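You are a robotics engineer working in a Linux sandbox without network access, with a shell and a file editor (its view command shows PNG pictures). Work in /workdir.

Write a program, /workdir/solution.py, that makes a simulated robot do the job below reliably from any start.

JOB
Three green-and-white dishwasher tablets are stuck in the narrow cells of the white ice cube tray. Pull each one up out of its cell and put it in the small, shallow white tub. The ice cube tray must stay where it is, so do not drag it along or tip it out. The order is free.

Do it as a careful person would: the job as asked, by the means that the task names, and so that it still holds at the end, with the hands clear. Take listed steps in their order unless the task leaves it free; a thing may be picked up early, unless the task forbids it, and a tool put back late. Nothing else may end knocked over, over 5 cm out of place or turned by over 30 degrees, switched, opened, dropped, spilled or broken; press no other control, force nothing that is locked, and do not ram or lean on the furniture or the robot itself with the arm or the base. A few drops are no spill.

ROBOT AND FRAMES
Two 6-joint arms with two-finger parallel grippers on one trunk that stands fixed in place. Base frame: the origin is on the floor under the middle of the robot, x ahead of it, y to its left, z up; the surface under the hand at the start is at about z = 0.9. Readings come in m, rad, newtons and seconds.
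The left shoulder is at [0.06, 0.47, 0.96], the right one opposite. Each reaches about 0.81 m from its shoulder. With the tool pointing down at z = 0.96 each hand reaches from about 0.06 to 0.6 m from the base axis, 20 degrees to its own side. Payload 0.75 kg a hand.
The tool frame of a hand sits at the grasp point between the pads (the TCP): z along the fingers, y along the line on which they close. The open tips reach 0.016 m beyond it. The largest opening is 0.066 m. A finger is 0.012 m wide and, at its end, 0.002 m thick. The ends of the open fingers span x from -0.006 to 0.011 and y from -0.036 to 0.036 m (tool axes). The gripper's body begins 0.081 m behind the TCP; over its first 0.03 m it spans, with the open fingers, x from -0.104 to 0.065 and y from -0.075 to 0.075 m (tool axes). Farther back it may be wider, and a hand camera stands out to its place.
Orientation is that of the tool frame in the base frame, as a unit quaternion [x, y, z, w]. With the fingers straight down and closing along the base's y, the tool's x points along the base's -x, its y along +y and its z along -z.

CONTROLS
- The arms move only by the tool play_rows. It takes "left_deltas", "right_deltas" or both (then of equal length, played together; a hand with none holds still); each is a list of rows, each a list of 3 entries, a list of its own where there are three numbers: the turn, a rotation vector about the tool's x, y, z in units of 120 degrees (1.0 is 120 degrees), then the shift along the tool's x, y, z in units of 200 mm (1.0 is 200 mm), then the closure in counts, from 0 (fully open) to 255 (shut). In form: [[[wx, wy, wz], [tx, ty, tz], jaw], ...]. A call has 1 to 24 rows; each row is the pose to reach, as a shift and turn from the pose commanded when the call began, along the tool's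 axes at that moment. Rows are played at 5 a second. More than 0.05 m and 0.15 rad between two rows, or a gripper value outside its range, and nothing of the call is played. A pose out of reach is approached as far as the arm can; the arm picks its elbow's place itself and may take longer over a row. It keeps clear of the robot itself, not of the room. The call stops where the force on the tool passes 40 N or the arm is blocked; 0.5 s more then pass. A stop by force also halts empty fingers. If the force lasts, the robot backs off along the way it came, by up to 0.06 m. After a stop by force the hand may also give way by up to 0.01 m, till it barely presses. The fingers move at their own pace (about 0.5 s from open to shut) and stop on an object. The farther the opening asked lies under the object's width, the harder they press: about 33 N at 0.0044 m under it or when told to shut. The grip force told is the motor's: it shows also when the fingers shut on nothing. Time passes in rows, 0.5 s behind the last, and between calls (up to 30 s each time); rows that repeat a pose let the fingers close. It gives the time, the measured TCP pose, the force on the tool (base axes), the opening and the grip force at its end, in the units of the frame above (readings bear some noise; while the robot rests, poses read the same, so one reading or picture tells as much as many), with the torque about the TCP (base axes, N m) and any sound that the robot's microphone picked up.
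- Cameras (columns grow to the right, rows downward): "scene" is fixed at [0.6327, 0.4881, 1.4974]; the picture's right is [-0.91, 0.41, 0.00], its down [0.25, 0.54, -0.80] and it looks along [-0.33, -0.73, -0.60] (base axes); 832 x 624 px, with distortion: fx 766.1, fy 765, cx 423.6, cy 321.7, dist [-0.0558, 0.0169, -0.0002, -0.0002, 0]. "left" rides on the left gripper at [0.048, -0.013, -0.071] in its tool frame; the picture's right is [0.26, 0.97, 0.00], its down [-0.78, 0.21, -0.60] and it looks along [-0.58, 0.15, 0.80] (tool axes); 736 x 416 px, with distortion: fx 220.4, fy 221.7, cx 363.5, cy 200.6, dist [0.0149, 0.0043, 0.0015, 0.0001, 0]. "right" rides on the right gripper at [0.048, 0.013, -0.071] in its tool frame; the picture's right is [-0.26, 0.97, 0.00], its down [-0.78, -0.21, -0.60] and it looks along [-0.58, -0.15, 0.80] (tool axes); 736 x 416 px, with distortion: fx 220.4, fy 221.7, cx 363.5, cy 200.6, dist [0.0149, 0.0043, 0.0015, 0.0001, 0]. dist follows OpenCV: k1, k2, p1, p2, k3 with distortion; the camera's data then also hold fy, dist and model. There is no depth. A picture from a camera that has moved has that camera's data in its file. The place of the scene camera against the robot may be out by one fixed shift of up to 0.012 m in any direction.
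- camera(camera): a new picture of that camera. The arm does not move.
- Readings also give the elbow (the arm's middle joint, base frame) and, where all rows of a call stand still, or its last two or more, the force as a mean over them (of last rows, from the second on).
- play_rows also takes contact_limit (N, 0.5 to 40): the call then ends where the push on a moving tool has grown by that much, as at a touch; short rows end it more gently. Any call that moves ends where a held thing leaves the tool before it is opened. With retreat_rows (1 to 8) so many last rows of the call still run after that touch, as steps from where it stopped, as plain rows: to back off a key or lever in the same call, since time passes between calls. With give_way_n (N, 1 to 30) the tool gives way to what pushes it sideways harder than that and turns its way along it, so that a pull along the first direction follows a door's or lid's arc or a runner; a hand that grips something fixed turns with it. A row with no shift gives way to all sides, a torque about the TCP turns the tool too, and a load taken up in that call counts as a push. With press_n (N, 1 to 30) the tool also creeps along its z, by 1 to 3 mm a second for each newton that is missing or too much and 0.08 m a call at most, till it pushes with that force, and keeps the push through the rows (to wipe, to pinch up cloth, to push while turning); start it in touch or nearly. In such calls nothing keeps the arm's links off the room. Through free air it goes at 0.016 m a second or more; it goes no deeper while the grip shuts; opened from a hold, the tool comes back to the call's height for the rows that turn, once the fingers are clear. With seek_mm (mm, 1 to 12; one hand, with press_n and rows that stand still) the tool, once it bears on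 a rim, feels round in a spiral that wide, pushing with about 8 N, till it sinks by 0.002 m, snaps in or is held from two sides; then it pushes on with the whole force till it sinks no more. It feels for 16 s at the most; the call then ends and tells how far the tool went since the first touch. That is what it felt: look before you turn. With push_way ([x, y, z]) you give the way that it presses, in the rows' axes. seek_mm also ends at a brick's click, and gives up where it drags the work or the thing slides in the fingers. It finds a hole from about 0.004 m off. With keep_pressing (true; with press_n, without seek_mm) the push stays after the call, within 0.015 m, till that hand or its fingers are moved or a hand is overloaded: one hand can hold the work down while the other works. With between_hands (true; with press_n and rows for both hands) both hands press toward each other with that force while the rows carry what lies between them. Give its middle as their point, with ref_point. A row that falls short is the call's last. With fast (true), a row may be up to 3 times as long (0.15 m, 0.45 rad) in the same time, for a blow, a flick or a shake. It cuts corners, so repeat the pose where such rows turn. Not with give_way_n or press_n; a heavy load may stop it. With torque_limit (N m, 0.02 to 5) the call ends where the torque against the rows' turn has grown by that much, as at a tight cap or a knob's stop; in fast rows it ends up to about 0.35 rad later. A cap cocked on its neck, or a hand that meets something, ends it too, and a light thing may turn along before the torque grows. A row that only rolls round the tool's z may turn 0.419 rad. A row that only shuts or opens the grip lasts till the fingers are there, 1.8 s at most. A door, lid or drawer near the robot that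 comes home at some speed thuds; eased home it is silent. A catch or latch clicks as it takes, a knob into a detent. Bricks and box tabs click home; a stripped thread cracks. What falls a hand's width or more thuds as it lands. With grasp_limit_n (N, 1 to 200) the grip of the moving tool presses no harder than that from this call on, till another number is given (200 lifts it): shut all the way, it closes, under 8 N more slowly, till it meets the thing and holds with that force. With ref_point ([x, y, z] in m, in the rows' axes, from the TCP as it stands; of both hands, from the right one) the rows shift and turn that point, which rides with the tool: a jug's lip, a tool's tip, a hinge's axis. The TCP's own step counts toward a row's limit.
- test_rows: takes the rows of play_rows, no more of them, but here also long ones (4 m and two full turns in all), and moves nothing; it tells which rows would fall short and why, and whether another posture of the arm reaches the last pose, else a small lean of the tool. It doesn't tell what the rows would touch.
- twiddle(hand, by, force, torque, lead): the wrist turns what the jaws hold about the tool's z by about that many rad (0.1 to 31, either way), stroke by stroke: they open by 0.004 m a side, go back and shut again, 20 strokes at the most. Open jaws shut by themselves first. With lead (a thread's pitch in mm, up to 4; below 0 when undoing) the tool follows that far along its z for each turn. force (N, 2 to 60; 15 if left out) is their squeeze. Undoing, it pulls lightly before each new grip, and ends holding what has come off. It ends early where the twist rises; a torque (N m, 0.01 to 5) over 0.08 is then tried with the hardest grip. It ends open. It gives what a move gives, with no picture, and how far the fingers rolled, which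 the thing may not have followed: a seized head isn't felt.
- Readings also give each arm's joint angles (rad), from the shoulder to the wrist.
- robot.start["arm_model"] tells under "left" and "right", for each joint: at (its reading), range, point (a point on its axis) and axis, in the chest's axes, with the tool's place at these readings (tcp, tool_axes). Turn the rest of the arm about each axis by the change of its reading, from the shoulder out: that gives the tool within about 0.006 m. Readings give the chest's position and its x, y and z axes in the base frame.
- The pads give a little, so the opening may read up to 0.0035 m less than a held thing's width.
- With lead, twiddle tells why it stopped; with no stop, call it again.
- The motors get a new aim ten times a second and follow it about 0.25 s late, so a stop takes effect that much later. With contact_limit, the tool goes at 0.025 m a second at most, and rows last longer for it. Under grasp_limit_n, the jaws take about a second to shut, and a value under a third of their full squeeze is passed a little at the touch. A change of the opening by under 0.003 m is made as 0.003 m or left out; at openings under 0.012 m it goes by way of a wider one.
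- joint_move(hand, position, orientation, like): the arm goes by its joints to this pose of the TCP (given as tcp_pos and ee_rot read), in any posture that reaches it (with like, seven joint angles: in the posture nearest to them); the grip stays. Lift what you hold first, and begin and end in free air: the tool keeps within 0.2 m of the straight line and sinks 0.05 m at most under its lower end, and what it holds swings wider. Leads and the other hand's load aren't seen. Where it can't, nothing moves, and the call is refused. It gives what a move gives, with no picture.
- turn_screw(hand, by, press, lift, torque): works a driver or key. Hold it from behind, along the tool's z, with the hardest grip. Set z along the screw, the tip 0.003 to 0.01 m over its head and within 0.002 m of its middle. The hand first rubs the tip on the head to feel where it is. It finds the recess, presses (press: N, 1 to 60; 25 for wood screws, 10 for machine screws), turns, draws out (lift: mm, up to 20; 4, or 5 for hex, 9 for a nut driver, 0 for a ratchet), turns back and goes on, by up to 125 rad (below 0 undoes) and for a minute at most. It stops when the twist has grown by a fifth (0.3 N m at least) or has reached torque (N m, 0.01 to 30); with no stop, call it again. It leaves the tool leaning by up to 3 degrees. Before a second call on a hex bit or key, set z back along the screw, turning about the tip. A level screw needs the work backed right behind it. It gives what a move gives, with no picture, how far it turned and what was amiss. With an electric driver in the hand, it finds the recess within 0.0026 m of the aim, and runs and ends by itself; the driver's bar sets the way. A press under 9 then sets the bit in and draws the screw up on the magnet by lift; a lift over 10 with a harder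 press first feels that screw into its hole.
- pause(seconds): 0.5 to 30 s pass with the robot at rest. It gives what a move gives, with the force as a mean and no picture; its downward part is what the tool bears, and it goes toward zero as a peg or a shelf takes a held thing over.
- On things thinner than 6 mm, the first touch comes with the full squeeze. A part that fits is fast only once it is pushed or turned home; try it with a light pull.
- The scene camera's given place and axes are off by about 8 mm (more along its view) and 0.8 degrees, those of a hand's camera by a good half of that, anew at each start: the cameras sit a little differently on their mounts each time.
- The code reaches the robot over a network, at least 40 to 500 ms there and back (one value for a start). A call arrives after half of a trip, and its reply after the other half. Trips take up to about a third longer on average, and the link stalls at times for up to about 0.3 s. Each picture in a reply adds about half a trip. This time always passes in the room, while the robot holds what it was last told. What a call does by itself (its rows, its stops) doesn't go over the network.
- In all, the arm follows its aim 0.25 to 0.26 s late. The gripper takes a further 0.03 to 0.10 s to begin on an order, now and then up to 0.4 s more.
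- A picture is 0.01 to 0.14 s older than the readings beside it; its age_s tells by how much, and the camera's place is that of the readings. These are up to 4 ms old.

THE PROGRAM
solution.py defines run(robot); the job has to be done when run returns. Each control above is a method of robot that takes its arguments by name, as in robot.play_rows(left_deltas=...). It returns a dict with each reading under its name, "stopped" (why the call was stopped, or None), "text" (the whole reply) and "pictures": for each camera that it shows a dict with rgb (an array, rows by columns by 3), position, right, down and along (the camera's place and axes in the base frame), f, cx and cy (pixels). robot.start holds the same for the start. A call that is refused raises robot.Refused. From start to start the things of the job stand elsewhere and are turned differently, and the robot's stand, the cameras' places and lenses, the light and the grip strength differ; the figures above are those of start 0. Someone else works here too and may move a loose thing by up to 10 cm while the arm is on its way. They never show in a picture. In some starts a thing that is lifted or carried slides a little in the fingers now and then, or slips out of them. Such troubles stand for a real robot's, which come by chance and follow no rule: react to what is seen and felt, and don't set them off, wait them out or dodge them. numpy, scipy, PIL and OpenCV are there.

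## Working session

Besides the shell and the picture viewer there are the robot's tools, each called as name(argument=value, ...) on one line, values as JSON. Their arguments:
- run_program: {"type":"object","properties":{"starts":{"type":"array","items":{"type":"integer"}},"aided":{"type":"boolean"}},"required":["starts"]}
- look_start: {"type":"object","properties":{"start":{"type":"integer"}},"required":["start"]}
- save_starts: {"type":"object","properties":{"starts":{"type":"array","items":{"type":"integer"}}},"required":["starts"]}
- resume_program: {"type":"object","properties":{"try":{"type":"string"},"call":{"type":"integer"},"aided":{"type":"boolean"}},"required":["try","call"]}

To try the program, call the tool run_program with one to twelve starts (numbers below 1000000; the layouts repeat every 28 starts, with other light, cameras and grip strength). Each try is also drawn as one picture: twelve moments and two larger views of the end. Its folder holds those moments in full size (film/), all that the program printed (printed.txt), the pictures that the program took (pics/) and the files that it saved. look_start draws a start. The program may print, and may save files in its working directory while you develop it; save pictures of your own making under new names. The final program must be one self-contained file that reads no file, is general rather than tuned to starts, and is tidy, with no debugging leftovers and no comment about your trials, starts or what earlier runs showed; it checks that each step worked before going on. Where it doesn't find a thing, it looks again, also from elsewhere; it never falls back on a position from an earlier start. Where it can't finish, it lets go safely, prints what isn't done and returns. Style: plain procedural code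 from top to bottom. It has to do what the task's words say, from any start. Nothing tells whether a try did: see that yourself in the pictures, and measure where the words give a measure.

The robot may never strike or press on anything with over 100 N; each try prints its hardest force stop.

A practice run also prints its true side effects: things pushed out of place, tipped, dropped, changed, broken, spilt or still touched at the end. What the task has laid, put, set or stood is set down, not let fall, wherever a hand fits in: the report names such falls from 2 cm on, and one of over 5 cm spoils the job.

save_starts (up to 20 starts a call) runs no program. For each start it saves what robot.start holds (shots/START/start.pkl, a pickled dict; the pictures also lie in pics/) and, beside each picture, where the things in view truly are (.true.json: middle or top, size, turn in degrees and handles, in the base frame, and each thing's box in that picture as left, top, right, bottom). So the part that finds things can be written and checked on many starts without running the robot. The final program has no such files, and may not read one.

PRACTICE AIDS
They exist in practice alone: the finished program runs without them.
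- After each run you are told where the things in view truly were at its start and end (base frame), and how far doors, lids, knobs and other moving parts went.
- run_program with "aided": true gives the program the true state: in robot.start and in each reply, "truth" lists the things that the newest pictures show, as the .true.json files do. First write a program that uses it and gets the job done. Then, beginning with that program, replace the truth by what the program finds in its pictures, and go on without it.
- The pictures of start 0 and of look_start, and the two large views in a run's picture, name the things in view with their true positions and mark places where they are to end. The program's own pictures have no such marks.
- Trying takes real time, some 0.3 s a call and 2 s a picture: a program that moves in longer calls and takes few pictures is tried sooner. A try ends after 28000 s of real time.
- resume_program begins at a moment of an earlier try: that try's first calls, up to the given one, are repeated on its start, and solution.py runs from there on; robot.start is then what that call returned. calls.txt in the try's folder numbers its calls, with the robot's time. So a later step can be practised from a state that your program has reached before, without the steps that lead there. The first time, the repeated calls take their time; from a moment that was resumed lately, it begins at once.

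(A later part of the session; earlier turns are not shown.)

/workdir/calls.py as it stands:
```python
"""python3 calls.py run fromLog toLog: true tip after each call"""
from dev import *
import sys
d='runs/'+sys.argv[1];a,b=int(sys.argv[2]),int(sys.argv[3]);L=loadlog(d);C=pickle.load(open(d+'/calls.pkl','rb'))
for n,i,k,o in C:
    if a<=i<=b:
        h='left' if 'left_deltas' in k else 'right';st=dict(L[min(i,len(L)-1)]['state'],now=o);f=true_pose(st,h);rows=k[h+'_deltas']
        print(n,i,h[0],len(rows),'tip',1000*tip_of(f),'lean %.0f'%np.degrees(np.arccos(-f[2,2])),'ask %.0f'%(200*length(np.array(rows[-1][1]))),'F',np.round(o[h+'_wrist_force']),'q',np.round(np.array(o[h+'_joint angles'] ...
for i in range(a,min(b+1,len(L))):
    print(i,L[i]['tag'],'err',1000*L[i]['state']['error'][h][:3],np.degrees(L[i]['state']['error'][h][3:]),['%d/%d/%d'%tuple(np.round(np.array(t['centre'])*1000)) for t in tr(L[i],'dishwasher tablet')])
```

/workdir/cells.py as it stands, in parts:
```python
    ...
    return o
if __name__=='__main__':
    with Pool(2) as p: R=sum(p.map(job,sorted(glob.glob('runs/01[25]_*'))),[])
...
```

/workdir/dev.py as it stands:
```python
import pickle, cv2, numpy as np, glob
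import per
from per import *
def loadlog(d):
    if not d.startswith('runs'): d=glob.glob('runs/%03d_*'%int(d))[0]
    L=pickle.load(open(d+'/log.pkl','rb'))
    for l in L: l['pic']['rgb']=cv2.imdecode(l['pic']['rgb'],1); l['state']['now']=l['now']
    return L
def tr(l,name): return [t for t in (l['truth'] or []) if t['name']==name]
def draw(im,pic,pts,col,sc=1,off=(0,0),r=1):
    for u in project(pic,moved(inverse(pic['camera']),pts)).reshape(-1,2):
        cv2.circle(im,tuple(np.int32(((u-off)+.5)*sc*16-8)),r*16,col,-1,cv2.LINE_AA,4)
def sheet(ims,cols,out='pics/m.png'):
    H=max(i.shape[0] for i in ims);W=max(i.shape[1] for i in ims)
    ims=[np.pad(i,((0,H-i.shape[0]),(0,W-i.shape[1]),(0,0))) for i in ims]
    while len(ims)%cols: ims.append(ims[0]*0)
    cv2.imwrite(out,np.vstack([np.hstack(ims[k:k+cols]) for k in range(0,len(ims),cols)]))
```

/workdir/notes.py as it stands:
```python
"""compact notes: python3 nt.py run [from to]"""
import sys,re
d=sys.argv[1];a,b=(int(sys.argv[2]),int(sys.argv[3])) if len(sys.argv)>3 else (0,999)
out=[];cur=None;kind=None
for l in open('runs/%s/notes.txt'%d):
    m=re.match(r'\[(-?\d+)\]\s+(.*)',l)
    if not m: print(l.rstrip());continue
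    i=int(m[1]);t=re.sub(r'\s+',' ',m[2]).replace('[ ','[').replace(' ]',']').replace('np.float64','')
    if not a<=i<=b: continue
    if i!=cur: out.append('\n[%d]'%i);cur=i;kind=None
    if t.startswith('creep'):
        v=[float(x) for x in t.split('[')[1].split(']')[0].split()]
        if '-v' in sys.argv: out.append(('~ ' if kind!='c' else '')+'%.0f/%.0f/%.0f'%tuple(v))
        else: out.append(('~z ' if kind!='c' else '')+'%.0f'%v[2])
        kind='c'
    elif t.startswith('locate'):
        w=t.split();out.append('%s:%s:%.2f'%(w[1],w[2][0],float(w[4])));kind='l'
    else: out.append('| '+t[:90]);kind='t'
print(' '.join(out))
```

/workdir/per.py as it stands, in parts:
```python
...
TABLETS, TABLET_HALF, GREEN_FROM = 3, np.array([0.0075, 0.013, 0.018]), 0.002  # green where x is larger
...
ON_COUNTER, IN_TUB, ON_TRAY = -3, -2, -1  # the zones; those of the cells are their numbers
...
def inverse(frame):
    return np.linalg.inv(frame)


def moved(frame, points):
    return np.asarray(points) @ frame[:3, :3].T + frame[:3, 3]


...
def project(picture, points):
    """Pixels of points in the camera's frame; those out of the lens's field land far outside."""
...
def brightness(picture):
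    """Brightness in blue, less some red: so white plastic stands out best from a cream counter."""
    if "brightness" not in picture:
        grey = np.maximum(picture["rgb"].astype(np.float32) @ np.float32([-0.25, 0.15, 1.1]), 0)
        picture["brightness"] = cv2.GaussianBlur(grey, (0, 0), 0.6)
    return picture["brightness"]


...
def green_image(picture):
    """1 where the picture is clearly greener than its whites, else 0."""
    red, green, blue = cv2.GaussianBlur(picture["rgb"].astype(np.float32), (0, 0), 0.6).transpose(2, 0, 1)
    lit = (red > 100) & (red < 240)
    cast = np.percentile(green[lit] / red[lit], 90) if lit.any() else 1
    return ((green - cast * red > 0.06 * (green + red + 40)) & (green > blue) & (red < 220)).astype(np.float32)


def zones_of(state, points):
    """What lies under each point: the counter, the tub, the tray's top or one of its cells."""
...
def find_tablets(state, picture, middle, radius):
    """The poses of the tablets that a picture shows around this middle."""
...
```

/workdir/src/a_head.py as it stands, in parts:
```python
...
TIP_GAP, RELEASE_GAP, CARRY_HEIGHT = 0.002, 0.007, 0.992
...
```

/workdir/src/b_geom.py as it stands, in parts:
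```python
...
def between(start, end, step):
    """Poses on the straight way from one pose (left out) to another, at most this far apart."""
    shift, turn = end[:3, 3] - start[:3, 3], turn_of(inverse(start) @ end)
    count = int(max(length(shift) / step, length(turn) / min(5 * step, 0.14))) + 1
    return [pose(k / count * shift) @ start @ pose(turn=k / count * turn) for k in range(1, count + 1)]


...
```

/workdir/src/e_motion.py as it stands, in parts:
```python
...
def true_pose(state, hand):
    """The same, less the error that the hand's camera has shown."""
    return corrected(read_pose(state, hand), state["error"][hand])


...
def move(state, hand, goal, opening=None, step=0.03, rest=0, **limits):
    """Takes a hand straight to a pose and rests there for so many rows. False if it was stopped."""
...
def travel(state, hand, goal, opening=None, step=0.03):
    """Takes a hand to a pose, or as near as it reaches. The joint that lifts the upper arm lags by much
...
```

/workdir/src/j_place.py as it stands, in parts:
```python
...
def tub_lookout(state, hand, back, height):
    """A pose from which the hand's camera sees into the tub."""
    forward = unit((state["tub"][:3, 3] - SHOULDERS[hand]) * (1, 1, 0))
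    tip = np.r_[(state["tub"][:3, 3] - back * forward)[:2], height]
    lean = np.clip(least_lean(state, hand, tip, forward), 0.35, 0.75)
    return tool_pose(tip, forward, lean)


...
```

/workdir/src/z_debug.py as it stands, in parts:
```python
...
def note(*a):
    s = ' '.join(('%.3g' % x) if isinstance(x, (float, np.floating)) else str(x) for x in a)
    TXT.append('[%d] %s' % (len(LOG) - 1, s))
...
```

```bash
cd /workdir && python calls.py 017_start294 12 13 | cut -c1-200 | head -32; python calls.py 017_start296 12 12 | cut -c1-200 | tail -16
```

```text
61 12 r 3 tip [588.2 -63.7 939.1] lean 31 ask 0 F [-2. -2.  1.] q [646. 771. 827. 970.] w26.1 span 576 
62 12 r 1 tip [587.8 -64.  939.5] lean 31 ask 3 F [-20. -16.  -7.] q [646. 771. 826. 976.] w26.1 span 576 
63 12 r 1 tip [587.3 -64.4 939.8] lean 31 ask 3 F [-18. -15.  -7.] q [646. 771. 822. 983.] w26.1 span 576 
64 12 r 1 tip [587.7 -64.2 945. ] lean 31 ask 3 F [-16. -13.  -5.] q [646. 771. 808. 995.] w26.1 span 577 
65 12 r 1 tip [588.2 -63.4 949.5] lean 32 ask 3 F [5. 5. 3.] q [ 646.  771.  794. 1002.] w26.1 span 579 
66 12 r 1 tip [588.2 -63.5 949.6] lean 32 ask 2 F [-14. -10.  -5.] q [ 646.  770.  796. 1002.] w26.1 span 579 
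67 12 r 1 tip [588.2 -63.4 950.1] lean 32 ask 1 F [-20. -15.  -8.] q [ 646.  770.  794. 1004.] w26.1 span 579 
68 12 r 1 tip [588.4 -63.8 951.3] lean 32 ask 1 F [-20. -15.  -8.] q [ 646.  770.  789. 1009.] w26.1 span 579 
69 12 r 5 tip [ 587.4  -64.  1000.6] lean 32 ask 41 F [-30. -22. -11.] q [ 644.  777.  616. 1161.] w26.1 span 592 
70 12 r 1 tip [ 588.2  -64.4 1004.7] lean 32 ask 10 F [15. 10.  8.] q [ 644.  782.  595. 1173.] w26.1 span 594 
71 12 r 1 tip [ 587.7  -64.2 1006.2] lean 33 ask 10 F [-5. -2. -5.] q [ 644.  780.  593. 1175.] w26.1 span 594 
72 12 r 1 tip [ 587.6  -64.5 1006.7] lean 33 ask 10 F [ 0.  2. -5.] q [ 644.  780.  592. 1176.] w26.1 span 594 
73 12 r 1 tip [ 587.1  -64.8 1013. ] lean 33 ask 10 F [-2. -2.  1.] q [ 644.  768.  597. 1173.] w26.1 span 594 stopped in row 1 (right hand): the force on the tool passed its limit at 40 N (the readin
74 12 r 5 tip [ 530.2  -83.3 1011.1] lean 23 ask 66 F [27. 22.  7.] q [ 686.  634.  784. 1299.] w66.0 span 580 
76 13 r 1 tip [ 527.2  -85.1 1015.7] lean 22 ask 9 F [ -1.  -0. -10.] q [ 688.  630.  778. 1319.] w66.0 span 581 
77 13 r 1 tip [ 526.6  -85.6 1029.5] lean 23 ask 9 F [14. 12.  1.] q [ 688.  609.  777. 1319.] w66.0 span 581 
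78 13 r 12 tip [ 126.5 -218.2 1094.5] lean 2 ask 417 F [ 4. 14.  7.] q [1347. -346. 1749. 1686.] w66.0 span 433 
12 deliver err [-2.6 -0.5 -4.8] [-0.8  1.1  0. ] ['277/-156/922', '344/-150/922', '604/-57/922']
13 survey err [-2.6 -0.5 -2.9] [-1.1  1.4  0. ] ['277/-156/922', '344/-150/922', '604/-57/922']
60 12 r 3 tip [506.9  38.3 940.1] lean 35 ask 0 F [-15. -16.  -6.] q [853. 803. 812. 883.] w26.1 span 577 
61 12 r 1 tip [507.4  38.  944.1] lean 35 ask 3 F [-16. -18.  -7.] q [852. 801. 798. 895.] w26.1 span 578 
62 12 r 1 tip [507.4  37.6 944.6] lean 35 ask 3 F [-8. -8. -4.] q [852. 803. 796. 901.] w26.1 span 579 
63 12 r 1 tip [507.3  37.8 948.3] lean 35 ask 3 F [-16. -18.  -7.] q [852. 801. 784. 913.] w26.1 span 580 
64 12 r 1 tip [508.1  38.1 951.3] lean 35 ask 3 F [-16. -18.  -7.] q [852. 801. 775. 916.] w26.1 span 581 
65 12 r 1 tip [508.2  38.2 951.6] lean 35 ask 1 F [-10. -13.  -5.] q [852. 801. 775. 916.] w26.1 span 581 
66 12 r 5 tip [ 507.4   36.8 1001. ] lean 36 ask 40 F [-21. -26.  -9.] q [ 852.  806.  607. 1070.] w26.1 span 593 
67 12 r 1 tip [ 507.3   37.2 1003.2] lean 36 ask 10 F [4. 4. 3.] q [ 853.  808.  595. 1079.] w26.1 span 593 
68 12 r 1 tip [ 507.    37.6 1004. ] lean 36 ask 10 F [ 0. -1. -3.] q [ 853.  808.  593. 1079.] w26.1 span 594 
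69 12 r 1 tip [ 507.4   37.7 1006.4] lean 36 ask 10 F [22. 24.  7.] q [ 853.  808.  588. 1080.] w26.1 span 594 
70 12 r 1 tip [ 507.5   37.5 1006.8] lean 36 ask 10 F [-19. -22. -10.] q [ 853.  806.  590. 1080.] w26.1 span 594 stopped in row 1 (right hand): the force on the tool passed its limit at 40 N (the rea
71 12 r 1 tip [ 508.2   38.5 1005. ] lean 36 ask 10 F [ 3.  4. -1.] q [ 853.  806.  597. 1070.] w26.1 span 594 
72 12 r 1 tip [ 507.7   38.5 1005. ] lean 36 ask 10 F [ 8. 10. -3.] q [ 853.  806.  595. 1072.] w26.1 span 594 
73 12 r 1 tip [ 506.9   37.6 1011. ] lean 37 ask 10 F [13. 14. -1.] q [ 853.  794.  600. 1070.] w26.1 span 593 
74 12 r 5 tip [ 484.9  -22.9 1035.7] lean 29 ask 66 F [20. 23.  6.] q [ 806.  592.  831. 1166.] w65.9 span 575 
12 deliver err [-6.8 -7.2 -0.8] [-2.3  0.9  0. ] ['353/-140/922', '504/36/917']
```

```bash
cd /workdir && python calls.py 017_start295 41 41 | cut -c1-200 | tail -26; cat disc.py; cat show.py | head -30
```

```text
234 41 l 1 tip [555.  -40.2 987.1] lean 48 ask 3 F [ 5. -6.  8.] q [768. 778. 791. 759.] w14.2 span 579 
235 41 l 1 tip [554.8 -39.7 982.2] lean 48 ask 3 F [ 7. -6.  6.] q [768. 778. 805. 749.] w14.2 span 578 
236 41 l 1 tip [555.6 -40.7 978.7] lean 49 ask 3 F [ 6. -6.  7.] q [768. 778. 822. 724.] w14.2 span 576 
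237 41 l 1 tip [555.5 -40.4 976.5] lean 49 ask 3 F [ 6. -7.  6.] q [768. 778. 829. 716.] w14.2 span 576 
238 41 l 1 tip [557.3 -39.3 971.8] lean 49 ask 3 F [ 6. -6.  7.] q [766. 778. 845. 696.] w14.2 span 574 
239 41 l 1 tip [557.6 -39.4 970.5] lean 49 ask 3 F [ 5. -5.  7.] q [766. 780. 850. 689.] w14.2 span 574 
240 41 l 1 tip [557.2 -38.5 965.7] lean 49 ask 3 F [ 7. -6.  6.] q [766. 780. 864. 679.] w14.2 span 572 
241 41 l 1 tip [558.  -38.8 962.2] lean 49 ask 3 F [ 7. -7.  8.] q [766. 780. 880. 658.] w14.2 span 571 
242 41 l 1 tip [557.5 -40.2 958.8] lean 50 ask 3 F [ 11. -10.   7.] q [766. 780. 895. 634.] w14.2 span 569 
243 41 l 1 tip [558.1 -40.4 957.9] lean 50 ask 3 F [ 12. -11.   8.] q [766. 780. 901. 625.] w14.2 span 569 
244 41 l 1 tip [557.8 -40.5 957.5] lean 50 ask 3 F [ 13. -12.   7.] q [766. 778. 904. 620.] w14.2 span 568 
245 41 l 1 tip [558.  -40.9 957.1] lean 50 ask 3 F [ 19. -18.  11.] q [766. 778. 908. 613.] w14.2 span 568 
246 41 l 1 tip [557.5 -41.  956.7] lean 50 ask 3 F [  9. -10.   6.] q [766. 777. 913. 609.] w14.2 span 567 
247 41 l 1 tip [556.6 -39.9 955.9] lean 50 ask 3 F [ 17. -17.  10.] q [766. 771. 927. 602.] w14.2 span 566 
248 41 l 1 tip [556.2 -40.2 955.1] lean 50 ask 3 F [ 21. -21.  13.] q [768. 770. 934. 593.] w14.2 span 565 
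249 41 l 1 tip [556.2 -40.3 954.6] lean 50 ask 3 F [ 19. -18.  14.] q [768. 770. 937. 588.] w14.2 span 564 
250 41 l 1 tip [556.9 -40.1 953.6] lean 51 ask 3 F [ 20. -20.  14.] q [768. 764. 955. 562.] w14.2 span 562 
251 41 l 1 tip [556.5 -40.3 952.8] lean 51 ask 3 F [ 19. -19.  15.] q [768. 763. 963. 553.] w14.2 span 561 
252 41 l 4 tip [552.6 -36.8 964.9] lean 48 ask 39 F [-21.  20.  -4.] q [768. 763. 894. 675.] w14.2 span 569 
253 41 l 3 tip [552.7 -36.8 985.5] lean 48 ask 27 F [-18.  18.  -7.] q [768. 764. 817. 757.] w14.2 span 576 
254 41 l 1 tip [552.5 -36.7 992. ] lean 48 ask 7 F [-17.  17.  -8.] q [768. 764. 796. 780.] w14.2 span 579 
255 41 l 1 tip [552.6 -37.1 992.6] lean 48 ask 10 F [ 5. -4. -2.] q [768. 764. 792. 780.] w14.2 span 579 
256 41 l 1 tip [552.8 -37.3 993.3] lean 48 ask 10 F [ 23. -22.   2.] q [768. 764. 794. 777.] w14.2 span 579 
257 41 l 1 tip [ 552.8  -37.  1002.4] lean 49 ask 10 F [ 15. -13.  -2.] q [768. 752. 794. 777.] w14.2 span 579 
258 41 l 4 tip [509.8 -23.1 998.3] lean 38 ask 44 F [ 6. -5. -7.] q [ 794.  705.  801. 1005.] w14.2 span 578 
41 sight_tub err [1.1 0.2 1.5] [ 3.7 -6.   0. ] ['548/-95/922', '519/-38/922', '507/-36/988']
"""per picture: state's tub/tray minus truth, hand's tip error (from held tablet)"""
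from dev import *
import sys
d=sys.argv[1];a,b=int(sys.argv[2]),int(sys.argv[3]);L=loadlog('runs/'+d)
for i in range(a,min(b,len(L)-2)+1):
    l=L[i];st=dict(L[i+1]['state'],now=l['now']);o='%d %s %s'%(i,l['tag'],l['cam'][0])
    for n,t in(('tray','ice cube tray'),('tub','tablet tub')):
        T=tr(l,t)
        if T and n in st:o+=' %s %s a%.0f'%(n,(1000*(st[n][:2,3]-T[0]['centre'][:2])).round(),(np.degrees(np.arctan2(st[n][1,0],st[n][0,0]))-T[0]['yaw']+90)%180-90)
    if l['state'].get('held') is not None and l['tag'] in('sight_tub','lower_into_tub'):
        e=(true_pose(st,st['hand'])@l['state']['held'])[:3,3];o+=' held %s'%min(((1000*(e-t['centre'])).round() for t in tr(l,'dishwasher tablet')),key=length)
    print(o,'shift',(1000*st['scene_shift'][:3,3]).round(),'err',*[np.r_[1000*e[2],np.degrees(e[3:5])] for e in st['error'].values()])
"""python3 show.py run name i j k ... : draws the fitted outline"""
from dev import *
import sys
L=loadlog('runs/'+sys.argv[1]);ims=[]
for i in map(int,sys.argv[3:]):
    l=L[i];im=l['pic']['rgb'][...,::-1].copy();st=L[min(i+1,len(L)-1)]['state']
    for name in sys.argv[2].split(','):
        if name in st: draw(im,l['pic'],moved(st[name],THINGS[name]["outline"][::2,:3]),(0,0,255))
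    cv2.putText(im,'%d %s'%(i,l['tag']),(5,20),0,.6,(255,0,255),2);ims.append(im)
sheet(ims,2)
```

```bash
cd /workdir && sed -i "s/st\['scene_shift'\]/st['scene_error']/" disc.py && cat build.sh && cat > src/y_fault.py <<'EOF'


# ---- development: fault injection
_find_tub = find_tub
FAULT = {"n": 0}
def find_tub(state, hand):
    FAULT["n"] += 1
    if FAULT["n"] in (1, 3):
        seed = int(abs(state["robot"].start["left_tcp_pos"][0]) * 1e4) + FAULT["n"]
        share = np.random.default_rng(seed).uniform(0.1, 0.75)
        here = true_pose(state, hand)
        way = between(here, tub_lookout(state, hand, 0.06, CARRY_HEIGHT + 0.005), 0.005)
        travel(state, hand, way[int(share * len(way))], step=0.02)
        move(state, hand, true_pose(state, hand), opening=0.03, rest=2)
        move(state, hand, true_pose(state, hand), opening=0, rest=4)
        note("FAULT drop", share)
    return _find_tub(state, hand)
EOF
cat > buildf.sh <<'EOF'
#!/bin/bash
cd /workdir/src && cat a_head.py b_geom.py c_outline.py d_search.py e_motion.py f_fingers.py g_tablets.py h_look.py i_pick.py j_place.py z_debug.py ${1:-y_fault.py} > ../solution.py
EOF
chmod +x buildf.sh; ./buildf.sh; python -c "import solution"
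```

```text
#!/bin/bash
cd /workdir; cat src/{a_head,b_geom,c_outline,d_search,e_motion,f_fingers,g_tablets,h_look,i_pick,j_place,z_debug}.py > solution.py; cp solution.py per.py; python3 -c "import per"
```

run_program(starts=[310,311,312,313,314,315], aided=true)

```text
start 310: the program ran to its end; ended at 799 s after 769 calls; force stops 1, the hardest at 40 N; side effects: tablet tub was pushed out of place; tablet was dropped, not set down; dishwasher tablet was let fall 9 cm into its place; picture: runs/018_start310/film.png
truly, at the start (base frame, m): dishwasher tablet middle [0.325, -0.108, 0.922], turned 8.0 degrees; tablet tub middle [0.563, -0.029, 0.917], turned -86.0 degrees; dishwasher tablet middle [0.374, -0.057, 0.922], turned -14.0 degrees; dishwasher tablet middle [0.422, -0.007, 0.922], turned 8.0 degrees; ice cube tray middle [0.364, -0.041, 0.916], turned 46.0 degrees; egg cup middle [0.37, 0.25, 0.931], turned -90.0 degrees; hob power key middle [0.304, -0.42, 0.906], slid to -0.0 (shut 0.0, open 0.002); hob minus key middle [0.304, -0.46, 0.906], slid to -0.0 (shut 0.0, open 0.002); kettle lid middle [0.628, 0.284, 1.078], turned -104.0 degrees; kettle switch middle [0.64, 0.166, 0.938], turned to -0.0 degrees (shut 0.0, open 14.0); hob plus key middle [0.304, -0.5, 0.906], slid to -0.0 (shut 0.0, open 0.002); kettle middle [0.631, 0.294, 1.039], turned -104.0 degrees; cream dishwasher programme dial middle [0.257, 0.305, 0.739], turned to 90.0 degrees (shut 0.0, open 135.0)
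truly, at the end (base frame, m): dishwasher tablet middle [0.442, -0.231, 0.927], turned 90.0 degrees; tablet tub middle [0.439, -0.186, 0.921], turned -137.0 degrees; dishwasher tablet middle [0.422, -0.24, 0.927], turned 90.0 degrees; dishwasher tablet middle [0.401, -0.143, 0.913], turned -136.0 degrees; ice cube tray middle [0.359, -0.043, 0.916], turned 53.0 degrees; egg cup middle [0.37, 0.25, 0.931], turned -90.0 degrees; hob power key middle [0.304, -0.42, 0.906], slid to -0.0 (shut 0.0, open 0.002); hob minus key middle [0.304, -0.46, 0.906], slid to -0.0 (shut 0.0, open 0.002); hob plus key middle [0.304, -0.5, 0.906], slid to -0.0 (shut 0.0, open 0.002); cream dishwasher programme dial middle [0.257, 0.305, 0.739], turned to 90.0 degrees (shut 0.0, open 135.0); hob one zone key middle [0.304, -0.56, 0.906], slid to -0.0 (shut 0.0, open 0.002)
truly, parts that move: hob power key slides from 0 (shut) to 2 (open) mm: -0 at the start, -0 to -0 on the way, -0 at the end; hob minus key slides from 0 (shut) to 2 (open) mm: -0 at the start, -0 to -0 on the way, -0 at the end; kettle switch turns from 0 (shut) to 14 (open) degrees: -0 at the start, -0 to -0 on the way, -0 at the end; hob plus key slides from 0 (shut) to 2 (open) mm: -0 at the start, -0 to -0 on the way, -0 at the end; cream dishwasher programme dial turns from 0 (shut) to 135 (open) degrees: 90 at the start, 90 to 90 on the way, 90 at the end; hob one zone key slides from 0 (shut) to 2 (open) mm: -0 at the start, -0 to -0 on the way, -0 at the end; top narrow drawer slides from 0 (shut) to 400 (open) mm: 0 at the start, 0 to 0 on the way, 0 at the end; second narrow drawer slides from 0 (shut) to 400 (open) mm: 0 at the start, 0 to 0 on the way, 0 at the end
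Not done: 2 of 3 tablets are seen in the tub, 2 outside it.
pics 158 attempts 9 stops 1 cpu 104

start 311: the program ran to its end; ended at 445 s after 355 calls; force stops 0; side effects: tablet was dropped, not set down; dishwasher tablet was let fall 8 cm into its place; picture: runs/018_start311/film.png
truly, at the start (base frame, m): dishwasher tablet middle [0.308, -0.134, 0.922], turned 22.0 degrees; tablet tub middle [0.541, -0.072, 0.917], turned -174.0 degrees; dishwasher tablet middle [0.35, -0.075, 0.922], turned 29.0 degrees; dishwasher tablet middle [0.39, -0.021, 0.922], turned 21.0 degrees; ice cube tray middle [0.337, -0.062, 0.916], turned 54.0 degrees; egg cup middle [0.37, 0.25, 0.931], turned -90.0 degrees; hob power key middle [0.304, -0.42, 0.906], slid to -0.0 (shut 0.0, open 0.002); hob minus key middle [0.304, -0.46, 0.906], slid to -0.0 (shut 0.0, open 0.002); hob plus key middle [0.304, -0.5, 0.906], slid to -0.0 (shut 0.0, open 0.002); kettle lid middle [0.628, 0.284, 1.078], turned -104.0 degrees; kettle switch middle [0.64, 0.166, 0.938], turned to -0.0 degrees (shut 0.0, open 14.0); kettle middle [0.63, 0.294, 1.039], turned -104.0 degrees; hob one zone key middle [0.304, -0.56, 0.906], slid to -0.0 (shut 0.0, open 0.002); saucepan lid middle [0.685, -0.335, 1.021], turned -115.0 degrees; cream dishwasher programme dial middle [0.257, 0.305, 0.739], turned to 90.0 degrees (shut 0.0, open 135.0); saucepan middle [0.65, -0.41, 0.955], turned -115.0 degrees
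truly, at the end (base frame, m): dishwasher tablet middle [0.519, -0.059, 0.922], turned -47.0 degrees; tablet tub middle [0.543, -0.072, 0.917], turned -174.0 degrees; dishwasher tablet middle [0.43, -0.109, 0.907], turned -113.0 degrees; dishwasher tablet middle [0.572, -0.079, 0.922], turned 41.0 degrees; ice cube tray middle [0.337, -0.062, 0.916], turned 54.0 degrees; egg cup middle [0.37, 0.25, 0.931], turned -90.0 degrees; hob power key middle [0.304, -0.42, 0.906], slid to -0.0 (shut 0.0, open 0.002); hob minus key middle [0.304, -0.46, 0.906], slid to -0.0 (shut 0.0, open 0.002); hob plus key middle [0.304, -0.5, 0.906], slid to -0.0 (shut 0.0, open 0.002); cream dishwasher programme dial middle [0.257, 0.305, 0.739], turned to 90.0 degrees (shut 0.0, open 135.0); hob one zone key middle [0.304, -0.56, 0.906], slid to -0.0 (shut 0.0, open 0.002)
truly, parts that move: hob power key slides from 0 (shut) to 2 (open) mm: -0 at the start, -0 to -0 on the way, -0 at the end; hob minus key slides from 0 (shut) to 2 (open) mm: -0 at the start, -0 to -0 on the way, -0 at the end; hob plus key slides from 0 (shut) to 2 (open) mm: -0 at the start, -0 to -0 on the way, -0 at the end; kettle switch turns from 0 (shut) to 14 (open) degrees: -0 at the start, -0 to -0 on the way, -0 at the end; hob one zone key slides from 0 (shut) to 2 (open) mm: -0 at the start, -0 to -0 on the way, -0 at the end; cream dishwasher programme dial turns from 0 (shut) to 135 (open) degrees: 90 at the start, 90 to 90 on the way, 90 at the end; top narrow drawer slides from 0 (shut) to 400 (open) mm: 0 at the start, 0 to 0 on the way, 0 at the end; second narrow drawer slides from 0 (shut) to 400 (open) mm: 0 at the start, 0 to 0 on the way, 0 at the end
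Not done: 2 of 3 tablets are seen in the tub, 1 outside it.
pics 75 attempts 9 stops 0 cpu 73

start 312: the program ran to its end; ended at 465 s after 418 calls; force stops 0; side effects: tablet was dropped, not set down; dishwasher tablet was let fall 7 cm into its place; picture: runs/018_start312/film.png
truly, at the start (base frame, m): dishwasher tablet middle [0.388, 0.062, 0.922], turned -121.0 degrees; tablet tub middle [0.586, -0.096, 0.917], turned -156.0 degrees; dishwasher tablet middle [0.383, -0.008, 0.922], turned -121.0 degrees; dishwasher tablet middle [0.377, -0.079, 0.922], turned -124.0 degrees; ice cube tray middle [0.4, -0.015, 0.916], turned -94.0 degrees; egg cup middle [0.37, 0.2, 0.931], turned -90.0 degrees; hob power key middle [0.304, -0.47, 0.906], slid to -0.0 (shut 0.0, open 0.002); kettle lid middle [0.628, 0.234, 1.078], turned -104.0 degrees; kettle middle [0.631, 0.244, 1.039], turned -104.0 degrees; hob minus key middle [0.304, -0.51, 0.906], slid to -0.0 (shut 0.0, open 0.002); kettle switch middle [0.64, 0.116, 0.938], turned to -0.0 degrees (shut 0.0, open 14.0); cream dishwasher programme dial middle [0.257, 0.255, 0.739], turned to 90.0 degrees (shut 0.0, open 135.0); top narrow drawer middle [0.487, -0.084, 0.739], slid to 0.0 (shut 0.0, open 0.4); hob plus key middle [0.304, -0.55, 0.906], slid to -0.0 (shut 0.0, open 0.002); kettle base middle [0.628, 0.234, 0.911], turned -104.0 degrees; saucepan lid middle [0.685, -0.385, 1.021], turned -115.0 degrees
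truly, at the end (base frame, m): dishwasher tablet middle [0.388, 0.062, 0.922], turned -105.0 degrees; tablet tub middle [0.586, -0.096, 0.917], turned -156.0 degrees; dishwasher tablet middle [0.558, -0.085, 0.922], turned -61.0 degrees; dishwasher tablet middle [0.486, -0.077, 0.907], turned 100.0 degrees; ice cube tray middle [0.4, -0.015, 0.916], turned -94.0 degrees; egg cup middle [0.37, 0.2, 0.931], turned -90.0 degrees; hob power key middle [0.304, -0.47, 0.906], slid to -0.0 (shut 0.0, open 0.002); cream dishwasher programme dial middle [0.257, 0.255, 0.739], turned to 90.0 degrees (shut 0.0, open 135.0); hob minus key middle [0.304, -0.51, 0.906], slid to -0.0 (shut 0.0, open 0.002); hob plus key middle [0.304, -0.55, 0.906], slid to -0.0 (shut 0.0, open 0.002)
truly, parts that move: hob power key slides from 0 (shut) to 2 (open) mm: -0 at the start, -0 to -0 on the way, -0 at the end; hob minus key slides from 0 (shut) to 2 (open) mm: -0 at the start, -0 to -0 on the way, -0 at the end; kettle switch turns from 0 (shut) to 14 (open) degrees: -0 at the start, -0 to -0 on the way, -0 at the end; cream dishwasher programme dial turns from 0 (shut) to 135 (open) degrees: 90 at the start, 90 to 90 on the way, 90 at the end; top narrow drawer slides from 0 (shut) to 400 (open) mm: 0 at the start, 0 to 0 on the way, 0 at the end; hob plus key slides from 0 (shut) to 2 (open) mm: -0 at the start, -0 to -0 on the way, -0 at the end; second narrow drawer slides from 0 (shut) to 400 (open) mm: 0 at the start, 0 to 0 on the way, 0 at the end
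Not done: 1 of 3 tablets are seen in the tub, 2 outside it.
pics 48 attempts 9 stops 0 cpu 30

start 313: the program ran to its end; ended at 1048 s after 874 calls; force stops 0; side effects: tablet was dropped, not set down; tablet was dropped, not set down; dishwasher tablet was let fall 7 cm into its place; dishwasher tablet was let fall 6 cm into its place; picture: runs/018_start313/film.png
truly, at the start (base frame, m): dishwasher tablet middle [0.37, -0.112, 0.922], turned 58.0 degrees; tablet tub middle [0.567, 0.024, 0.917], turned -32.0 degrees; dishwasher tablet middle [0.349, -0.046, 0.922], turned 58.0 degrees; dishwasher tablet middle [0.328, 0.022, 0.922], turned 59.0 degrees; ice cube tray middle [0.33, -0.046, 0.916], turned 108.0 degrees; egg cup middle [0.37, 0.25, 0.931], turned -90.0 degrees; hob power key middle [0.304, -0.42, 0.906], slid to -0.0 (shut 0.0, open 0.002); hob minus key middle [0.304, -0.46, 0.906], slid to -0.0 (shut 0.0, open 0.002); kettle lid middle [0.628, 0.284, 1.078], turned -104.0 degrees; hob plus key middle [0.304, -0.5, 0.906], slid to -0.0 (shut 0.0, open 0.002); kettle middle [0.631, 0.294, 1.039], turned -104.0 degrees; kettle switch middle [0.64, 0.166, 0.938], turned to -0.0 degrees (shut 0.0, open 14.0); saucepan lid middle [0.685, -0.335, 1.021], turned -115.0 degrees; cream dishwasher programme dial middle [0.257, 0.305, 0.739], turned to 90.0 degrees (shut 0.0, open 135.0)
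truly, at the end (base frame, m): dishwasher tablet middle [0.438, -0.1, 0.907], turned 21.0 degrees; tablet tub middle [0.567, 0.024, 0.917], turned -32.0 degrees; dishwasher tablet middle [0.527, 0.021, 0.917], turned -134.0 degrees; dishwasher tablet middle [0.468, 0.014, 0.918], turned 100.0 degrees; ice cube tray middle [0.33, -0.046, 0.916], turned 108.0 degrees; egg cup middle [0.37, 0.25, 0.931], turned -90.0 degrees; hob power key middle [0.304, -0.42, 0.906], slid to -0.0 (shut 0.0, open 0.002); hob minus key middle [0.304, -0.46, 0.906], slid to -0.0 (shut 0.0, open 0.002); hob plus key middle [0.304, -0.5, 0.906], slid to -0.0 (shut 0.0, open 0.002); cream dishwasher programme dial middle [0.257, 0.305, 0.739], turned to 90.0 degrees (shut 0.0, open 135.0); hob one zone key middle [0.304, -0.56, 0.906], slid to -0.0 (shut 0.0, open 0.002)
truly, parts that move: hob power key slides from 0 (shut) to 2 (open) mm: -0 at the start, -0 to -0 on the way, -0 at the end; hob minus key slides from 0 (shut) to 2 (open) mm: -0 at the start, -0 to -0 on the way, -0 at the end; hob plus key slides from 0 (shut) to 2 (open) mm: -0 at the start, -0 to -0 on the way, -0 at the end; kettle switch turns from 0 (shut) to 14 (open) degrees: -0 at the start, -0 to -0 on the way, -0 at the end; cream dishwasher programme dial turns from 0 (shut) to 135 (open) degrees: 90 at the start, 90 to 90 on the way, 90 at the end; hob one zone key slides from 0 (shut) to 2 (open) mm: -0 at the start, -0 to -0 on the way, -0 at the end; top narrow drawer slides from 0 (shut) to 400 (open) mm: 0 at the start, 0 to 0 on the way, 0 at the end; second narrow drawer slides from 0 (shut) to 400 (open) mm: 0 at the start, 0 to 0 on the way, 0 at the end
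Not done: 1 of 3 tablets are seen in the tub, 2 outside it.
pics 136 attempts 9 stops 0 cpu 94

start 314: the program ran to its end; ended at 365 s after 353 calls; force stops 0; side effects: none; picture: runs/018_start314/film.png
truly, at the start (base frame, m): dishwasher tablet middle [0.303, -0.009, 0.922], turned -114.0 degrees; tablet tub middle [0.543, -0.006, 0.917], turned 165.0 degrees; dishwasher tablet middle [0.306, -0.079, 0.922], turned -114.0 degrees; dishwasher tablet middle [0.309, -0.15, 0.922], turned -117.0 degrees; ice cube tray middle [0.324, -0.084, 0.916], turned -87.0 degrees; egg cup middle [0.37, 0.2, 0.931], turned -90.0 degrees; kettle lid middle [0.628, 0.234, 1.078], turned -104.0 degrees; hob power key middle [0.304, -0.47, 0.906], slid to -0.0 (shut 0.0, open 0.002); kettle middle [0.63, 0.244, 1.039], turned -104.0 degrees; hob minus key middle [0.304, -0.51, 0.906], slid to -0.0 (shut 0.0, open 0.002); kettle base middle [0.628, 0.234, 0.911], turned -104.0 degrees; hob plus key middle [0.304, -0.55, 0.906], slid to -0.0 (shut 0.0, open 0.002)
truly, at the end (base frame, m): dishwasher tablet middle [0.523, 0.012, 0.917], turned 44.0 degrees; tablet tub middle [0.543, -0.006, 0.917], turned 165.0 degrees; dishwasher tablet middle [0.558, -0.035, 0.917], turned -136.0 degrees; dishwasher tablet middle [0.547, -0.004, 0.922], turned -74.0 degrees; ice cube tray middle [0.322, -0.097, 0.916], turned -87.0 degrees; egg cup middle [0.37, 0.2, 0.931], turned -90.0 degrees; hob power key middle [0.304, -0.47, 0.906], slid to -0.0 (shut 0.0, open 0.002); cream dishwasher programme dial middle [0.257, 0.255, 0.739], turned to 90.0 degrees (shut 0.0, open 135.0); hob minus key middle [0.304, -0.51, 0.906], slid to -0.0 (shut 0.0, open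 0.002); hob plus key middle [0.304, -0.55, 0.906], slid to -0.0 (shut 0.0, open 0.002)
truly, parts that move: hob power key slides from 0 (shut) to 2 (open) mm: -0 at the start, -0 to -0 on the way, -0 at the end; hob minus key slides from 0 (shut) to 2 (open) mm: -0 at the start, -0 to -0 on the way, -0 at the end; hob plus key slides from 0 (shut) to 2 (open) mm: -0 at the start, -0 to -0 on the way, -0 at the end; cream dishwasher programme dial turns from 0 (shut) to 135 (open) degrees: 90 at the start, 90 to 90 on the way, 90 at the end; top narrow drawer slides from 0 (shut) to 400 (open) mm: 0 at the start, 0 to 0 on the way, 0 at the end; kettle switch turns from 0 (shut) to 14 (open) degrees: -0 at the start, -0 to -0 on the way, -0 at the end; second narrow drawer slides from 0 (shut) to 400 (open) mm: 0 at the start, 0 to 0 on the way, 0 at the end
All three tablets are in the tub.
pics 50 attempts 5 stops 0 cpu 27

start 315: the program ran to its end; ended at 813 s after 812 calls; force stops 0; side effects: none; picture: runs/018_start315/film.png
truly, at the start (base frame, m): dishwasher tablet middle [0.317, 0.036, 0.922], turned -92.0 degrees; tablet tub middle [0.569, -0.098, 0.917], turned 157.0 degrees; dishwasher tablet middle [0.345, -0.028, 0.922], turned -92.0 degrees; dishwasher tablet middle [0.374, -0.093, 0.922], turned -95.0 degrees; ice cube tray middle [0.364, -0.026, 0.916], turned -66.0 degrees; egg cup middle [0.37, 0.25, 0.931], turned -90.0 degrees; hob power key middle [0.304, -0.42, 0.906], slid to -0.0 (shut 0.0, open 0.002); hob minus key middle [0.304, -0.46, 0.906], slid to -0.0 (shut 0.0, open 0.002); hob plus key middle [0.304, -0.5, 0.906], slid to -0.0 (shut 0.0, open 0.002); kettle switch middle [0.64, 0.166, 0.938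], turned to -0.0 degrees (shut 0.0, open 14.0); kettle lid middle [0.628, 0.284, 1.078], turned -104.0 degrees; saucepan lid middle [0.685, -0.335, 1.021], turned -115.0 degrees; kettle middle [0.63, 0.294, 1.039], turned -104.0 degrees; hob one zone key middle [0.304, -0.56, 0.906], slid to -0.0 (shut 0.0, open 0.002); top narrow drawer middle [0.487, -0.034, 0.739], slid to 0.0 (shut 0.0, open 0.4); saucepan middle [0.65, -0.41, 0.955], turned -115.0 degrees
truly, at the end (base frame, m): dishwasher tablet middle [0.476, -0.022, 0.913], turned 137.0 degrees; tablet tub middle [0.571, -0.099, 0.917], turned 157.0 degrees; dishwasher tablet middle [0.559, -0.072, 0.922], turned -22.0 degrees; dishwasher tablet middle [0.599, -0.111, 0.922], turned -42.0 degrees; ice cube tray middle [0.353, -0.028, 0.916], turned -71.0 degrees; egg cup middle [0.37, 0.25, 0.931], turned -90.0 degrees; hob power key middle [0.304, -0.42, 0.906], slid to -0.0 (shut 0.0, open 0.002); hob minus key middle [0.304, -0.46, 0.906], slid to -0.0 (shut 0.0, open 0.002); hob plus key middle [0.304, -0.5, 0.906], slid to -0.0 (shut 0.0, open 0.002); cream dishwasher programme dial middle [0.257, 0.305, 0.739], turned to 90.0 degrees (shut 0.0, open 135.0); hob one zone key middle [0.304, -0.56, 0.906], slid to -0.0 (shut 0.0, open 0.002)
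truly, parts that move: hob power key slides from 0 (shut) to 2 (open) mm: -0 at the start, -0 to -0 on the way, -0 at the end; hob minus key slides from 0 (shut) to 2 (open) mm: -0 at the start, -0 to -0 on the way, -0 at the end; hob plus key slides from 0 (shut) to 2 (open) mm: -0 at the start, -0 to -0 on the way, -0 at the end; kettle switch turns from 0 (shut) to 14 (open) degrees: -0 at the start, -0 to -0 on the way, -0 at the end; hob one zone key slides from 0 (shut) to 2 (open) mm: -0 at the start, -0 to -0 on the way, -0 at the end; top narrow drawer slides from 0 (shut) to 400 (open) mm: 0 at the start, 0 to 0 on the way, 0 at the end; cream dishwasher programme dial turns from 0 (shut) to 135 (open) degrees: 90 at the start, 90 to 90 on the way, 90 at the end; second narrow drawer slides from 0 (shut) to 400 (open) mm: 0 at the start, 0 to 0 on the way, 0 at the end
Not done: 2 of 3 tablets are seen in the tub, 1 outside it.
pics 122 attempts 9 stops 0 cpu 75
```

```bash
cd /workdir && python notes.py 018_start311 | cut -c1-250 | sed -n '7,200p' | grep -v "^\[[0-9]*\] tub:[srl]:[0-9.]* \(tub:[srl]:[0-9.]* \)*$" | tail -42 | head -24; echo; python notes.py 018_start312 | cut -c1-250 | tail -18
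```

```text
[31] | lift [2.1 1.3 18.4] 0.859 [0.3 -0. -0.2] ~z -16 -14 -10 -7 -3 -1 -1 1 | slack 1 | slack 1 | slack 0 | slack -16 
[33] tub:r:0.71 tub:r:0.71 tub:r:0.71 | release 27 [7. 12.3 29. 8.2] 
[35] tub:r:0.59 tub:r:0.59 tub:r:0.59 | line [-2.6 -0.9 67.2] 1.9 ~z 35 36 33 29 24 24 19 17 14 10 9 6 2 1 -2 30 27 24 20 19 16 12 10 7 6 2 -0 
[36] tub:s:0.77 tub:s:0.78 tub:s:0.78 | still [0.1 -0. 0.1] ~z -12 -12 -13 -10 -6 -6 -0 | slack 0 | slack 0 | slack -4 | slack -28 
[37] tub:r:0.83 | counted 2 2 
[38] tray:s:1.03 tub:s:0.88 | survey scene [True, True] 0 2 
[39] tray:r:0.96 tub:r:0.83 | survey right [True, True] 1 2 | attempt 4 right [421.9 -107. 907.5] [0.5, (2.11)] 
[40] tray:r:1.01 tub:r:0.70 
[41] tray:r:1.01 tub:r:0.76 
[42] tray:r:1.05 tub:r:0.73 
[43] tray:r:1.03 tub:r:0.84 
[44] tray:r:1.03 tub:r:0.76 
[45] tray:s:1.04 tub:s:0.87 | survey scene [True, True] 0 2 
[46] tray:r:0.96 tub:r:0.85 | survey right [True, True] 1 2 | attempt 5 right [421.4 -106.9 907.5] [0.5, (2.11)] 
[47] tray:r:1.00 tub:r:0.71 
[48] tray:r:1.02 tub:r:0.69 
[49] tray:r:1.06 tub:r:0.72 
[50] tray:r:1.02 tub:r:0.84 
[51] tray:r:1.04 tub:r:0.79 
[52] tray:s:1.03 tub:s:0.88 | survey scene [True, True] 0 2 
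[53] tray:r:0.94 tub:r:0.82 | survey right [True, True] 1 2 | attempt 6 right [422.5 -105.9 907.5] [0.5, (1.93)] 
[54] tray:r:1.02 tub:r:0.72 
[55] tray:r:1.01 tub:r:0.69 
[56] tray:r:1.06 tub:r:0.74 

[30] tub:s:0.85 
[31] tub:r:0.72 tub:r:0.72 tub:r:0.72 | release 21 [7. 13.7 619. 8.7] 
[32] tub:s:0.76 tub:s:0.76 tub:s:0.76 
[33] tub:r:0.69 tub:r:0.69 tub:r:0.69 | line [-0.9 2. 47.5] 3.48 ~z 16 15 10 9 7 -0 32 27 26 26 24 22 14 13 11 7 7 4 -2 
[34] tub:s:0.68 tub:s:0.68 tub:s:0.68 | still [0.1 -0.2 0.] ~z -12 -12 -13 -10 -3 -2 -1 0 | slack 2 | slack 0 | slack 2 | slack -8 
[35] tub:r:0.80 | counted 1 1 
[36] tray:s:1.05 tub:s:0.85 | survey scene [True, True] 2 1 | attempt 6 right [492.1 -62. 907.5] [(0.97), (1.19), (0.55), (2.66)] 
[37] tray:r:0.33 tub:r:0.74 | close 0 [-2.9 0.3 103.] 1.11 0.036 
[38] | close 1 [-1.8 1.4 46.5] 1.72 0.036 ~z -0 11 8 5 2 2 2 -1 
[39] | close 2 [-0.1 0.5 34.3] 2.07 0.036 ~z 34 33 27 22 22 18 17 14 10 6 4 2 1 1 1 1 1 1 2 2 2 2 2 2 2 | slack 3 | slack 3 | slack 1 | slack -13 
[40] tray:s:1.05 tub:s:0.86 | survey scene [True, True] 2 1 | attempt 7 right [494.1 -61.9 907.5] [(0.94), (1.19), (0.56), (2.65)] 
[41] tray:r:0.27 tub:r:0.83 | close 0 [-2. 9.2 97.3] 2.78 0.036 
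[42] | close 1 [1.2 0.7 56.7] 1.86 0.036 ~z -0 22 18 12 9 9 6 1 
[43] | close 2 [-0.3 -0.5 35.8] 1.6 0.036 ~z 36 34 27 24 24 24 21 15 15 10 7 5 4 1 1 1 1 1 1 2 2 2 2 2 | slack 2 | slack 2 | slack -3 | slack -7 
[44] tray:s:1.06 tub:s:0.86 | survey scene [True, True] 2 1 | attempt 8 right [496.8 -60.9 907.5] [(0.94), (1.19), (0.56), (2.66)] 
[45] tray:r:0.27 tub:r:0.79 | close 0 [0.5 7. 100.1] 2.51 0.036 
[46] | close 1 [-1.7 0.2 39.6] 1.18 0.036 ~z 40 37 36 34 31 26 26 24 21 18 16 11 9 7 4 2 2 2 2 2 1 1 2 2 | slack 2 | slack 2 | slack -3 | slack -24 
[47] tray:s:1.06 tub:s:0.85 | survey scene [True, True] 2 1
```

```bash
cd /workdir && cat dev.py; cat vloose.py
```

```text
import pickle, cv2, numpy as np, glob
import per
from per import *
def loadlog(d):
    if not d.startswith('runs'): d=glob.glob('runs/%03d_*'%int(d))[0]
    L=pickle.load(open(d+'/log.pkl','rb'))
    for l in L: l['pic']['rgb']=cv2.imdecode(l['pic']['rgb'],1); l['state']['now']=l['now']
    return L
def tr(l,name): return [t for t in (l['truth'] or []) if t['name']==name]
def draw(im,pic,pts,col,sc=1,off=(0,0),r=1):
    for u in project(pic,moved(inverse(pic['camera']),pts)).reshape(-1,2):
        cv2.circle(im,tuple(np.int32(((u-off)+.5)*sc*16-8)),r*16,col,-1,cv2.LINE_AA,4)
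def sheet(ims,cols,out='pics/m.png'):
    H=max(i.shape[0] for i in ims);W=max(i.shape[1] for i in ims)
    ims=[np.pad(i,((0,H-i.shape[0]),(0,W-i.shape[1]),(0,0))) for i in ims]
    while len(ims)%cols: ims.append(ims[0]*0)
    cv2.imwrite(out,np.vstack([np.hstack(ims[k:k+cols]) for k in range(0,len(ims),cols)]))
from dev import *
import sys
ims=[]
def box(im,pic,t,col,sc,off):
    C=TABLET_HALF*np.array([(a,b,c) for a in(-1,1) for b in(-1,1) for c in(-1,1)])
    P=(project(pic,moved(inverse(pic['camera'])@t,C))-off+.5)*sc
    for i in range(8):
        for j in range(i):
            if bin(i^j).count('1')==1: cv2.line(im,tuple(np.int32(P[i])),tuple(np.int32(P[j])),(255,0,255) if (i&4 and j&4) else col,1,cv2.LINE_AA)
for a in sys.argv[1:]:
    d,i=a.split(':');L=loadlog('runs/'+d);l=L[int(i)]
    st=dict(l['state']); pic=dict(l['pic']); st.setdefault('put',st['in_tub'] if l['tag']=='deliver' else [])
    locate(st,pic,'tub',(0,0.04))
    F=find_tablets(st,pic,st['tub'][:3,3],0.2)
    F=[f for f in F if zone_of(st,f)<0]
    c=np.mean([project(pic,moved(inverse(pic['camera']),f[:3,3])) for f in F],0)
    off=np.int32(np.maximum(c-60,0));sc=4
    im=pic['rgb'][...,::-1].copy();g=green_image(pic)
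    cr=lambda x:cv2.resize(x[off[1]:off[1]+120,off[0]:off[0]+120],None,fx=sc,fy=sc,interpolation=cv2.INTER_NEAREST)
    im=cr(im);g=cr(np.uint8(g))
    cs,_=cv2.findContours(g,cv2.RETR_LIST,cv2.CHAIN_APPROX_NONE);cv2.drawContours(im,cs,-1,(0,255,255),1)
    for f in F: box(im,pic,f,(0,0,255),sc,off)
    cv2.putText(im,a,(5,20),0,.6,(255,0,0),2);ims.append(im)
sheet(ims,3)
```

```bash
cd /workdir && cat > crop.py <<'EOF'
"""python3 crop.py RUN:i ... : crops around the true loose tablets (those outside cells & tub), with green contour and fits"""
from dev import *
import sys
def box(im,pic,t,col,sc,off):
    C=TABLET_HALF*np.array([(a,b,c) for a in(-1,1) for b in(-1,1) for c in(-1,1)])
    P=(project(pic,moved(inverse(pic['camera'])@t,C))-off+.5)*sc
    for i in range(8):
        for j in range(i):
            if bin(i^j).count('1')==1: cv2.line(im,tuple(np.int32(P[i])),tuple(np.int32(P[j])),(255,0,255) if (i&4 and j&4) else col,1,cv2.LINE_AA)
if __name__=='__main__':
  ims=[];cache={}
  for a in sys.argv[1:]:
    if a[0]=='-':continue
    d,i=a.split(':');L=cache.setdefault(d,None) or loadlog('runs/'+d);cache[d]=L;l=L[int(i)]
    st=dict(l['state']); pic=dict(l['pic'])
    T=[t for t in tr(l,'dishwasher tablet') if not(abs(t['centre'][2]-.922)<.002) and zones_of(st,np.array([t['centre']]))[0]!=IN_TUB]
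    for t in T[:1]:
        b=np.array(t['box'],float) if 'box' in t else None
        c=project(pic,moved(inverse(pic['camera']),np.array(t['centre'])))
        R=30 if l['cam']=='scene' else 60;sc=360//(2*R)
        off=np.int32(np.clip(c-R,0,np.array(pic['rgb'].shape[1::-1])-2*R))
        cr=lambda x:cv2.resize(x[off[1]:off[1]+2*R,off[0]:off[0]+2*R],None,fx=sc,fy=sc,interpolation=cv2.INTER_NEAREST)
        im=cr(pic['rgb'][...,::-1].copy())
        if '-b' in sys.argv: im=cr(np.uint8(np.clip(brightness(pic),0,255)))[...,None].repeat(3,2)
        if '-g' in sys.argv:
            cs,_=cv2.findContours(cr(np.uint8(green_image(pic))),cv2.RETR_LIST,cv2.CHAIN_APPROX_NONE);cv2.drawContours(im,cs,-1,(0,255,255),1)
        if '-f' in sys.argv:
            for f in find_tablets(st,pic,np.array(t['centre']),0.06): box(im,pic,f,(0,0,255),sc,off)
        cv2.putText(im,a[9:]+' '+l['cam'][0],(5,20),0,.6,(255,0,0),2);ims.append(im)
  sheet(ims,4)
EOF
python - <<'EOF'
from dev import *
L=loadlog('runs/018_start311'); print(tr(L[40],'dishwasher tablet'))
EOF
python crop.py 018_start311:38 018_start311:39 018_start311:40 018_start311:42 018_start312:36 018_start312:37 018_start312:38 018_start312:39 018_start313:100 018_start313:101 018_start313:102 018_start313:103
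```

```text
[{'name': 'dishwasher tablet', 'centre': [0.519, -0.059, 0.922], 'size': [0.036, 0.026, 0.015], 'yaw': -47.0, 'tilt': 90, 'foot_top_z': [0.904, 0.94]}, {'name': 'dishwasher tablet', 'centre': [0.43, -0.109, 0.907], 'size': [0.036, 0.026, 0.015], 'yaw': -113.0, 'tilt': 180, 'foot_top_z': [0.9, 0.915]}, {'name': 'dishwasher tablet', 'centre': [0.572, -0.079, 0.922], 'size': [0.036, 0.026, 0.015], 'yaw': 41.0, 'tilt': 90, 'foot_top_z': [0.904, 0.94]}]
```

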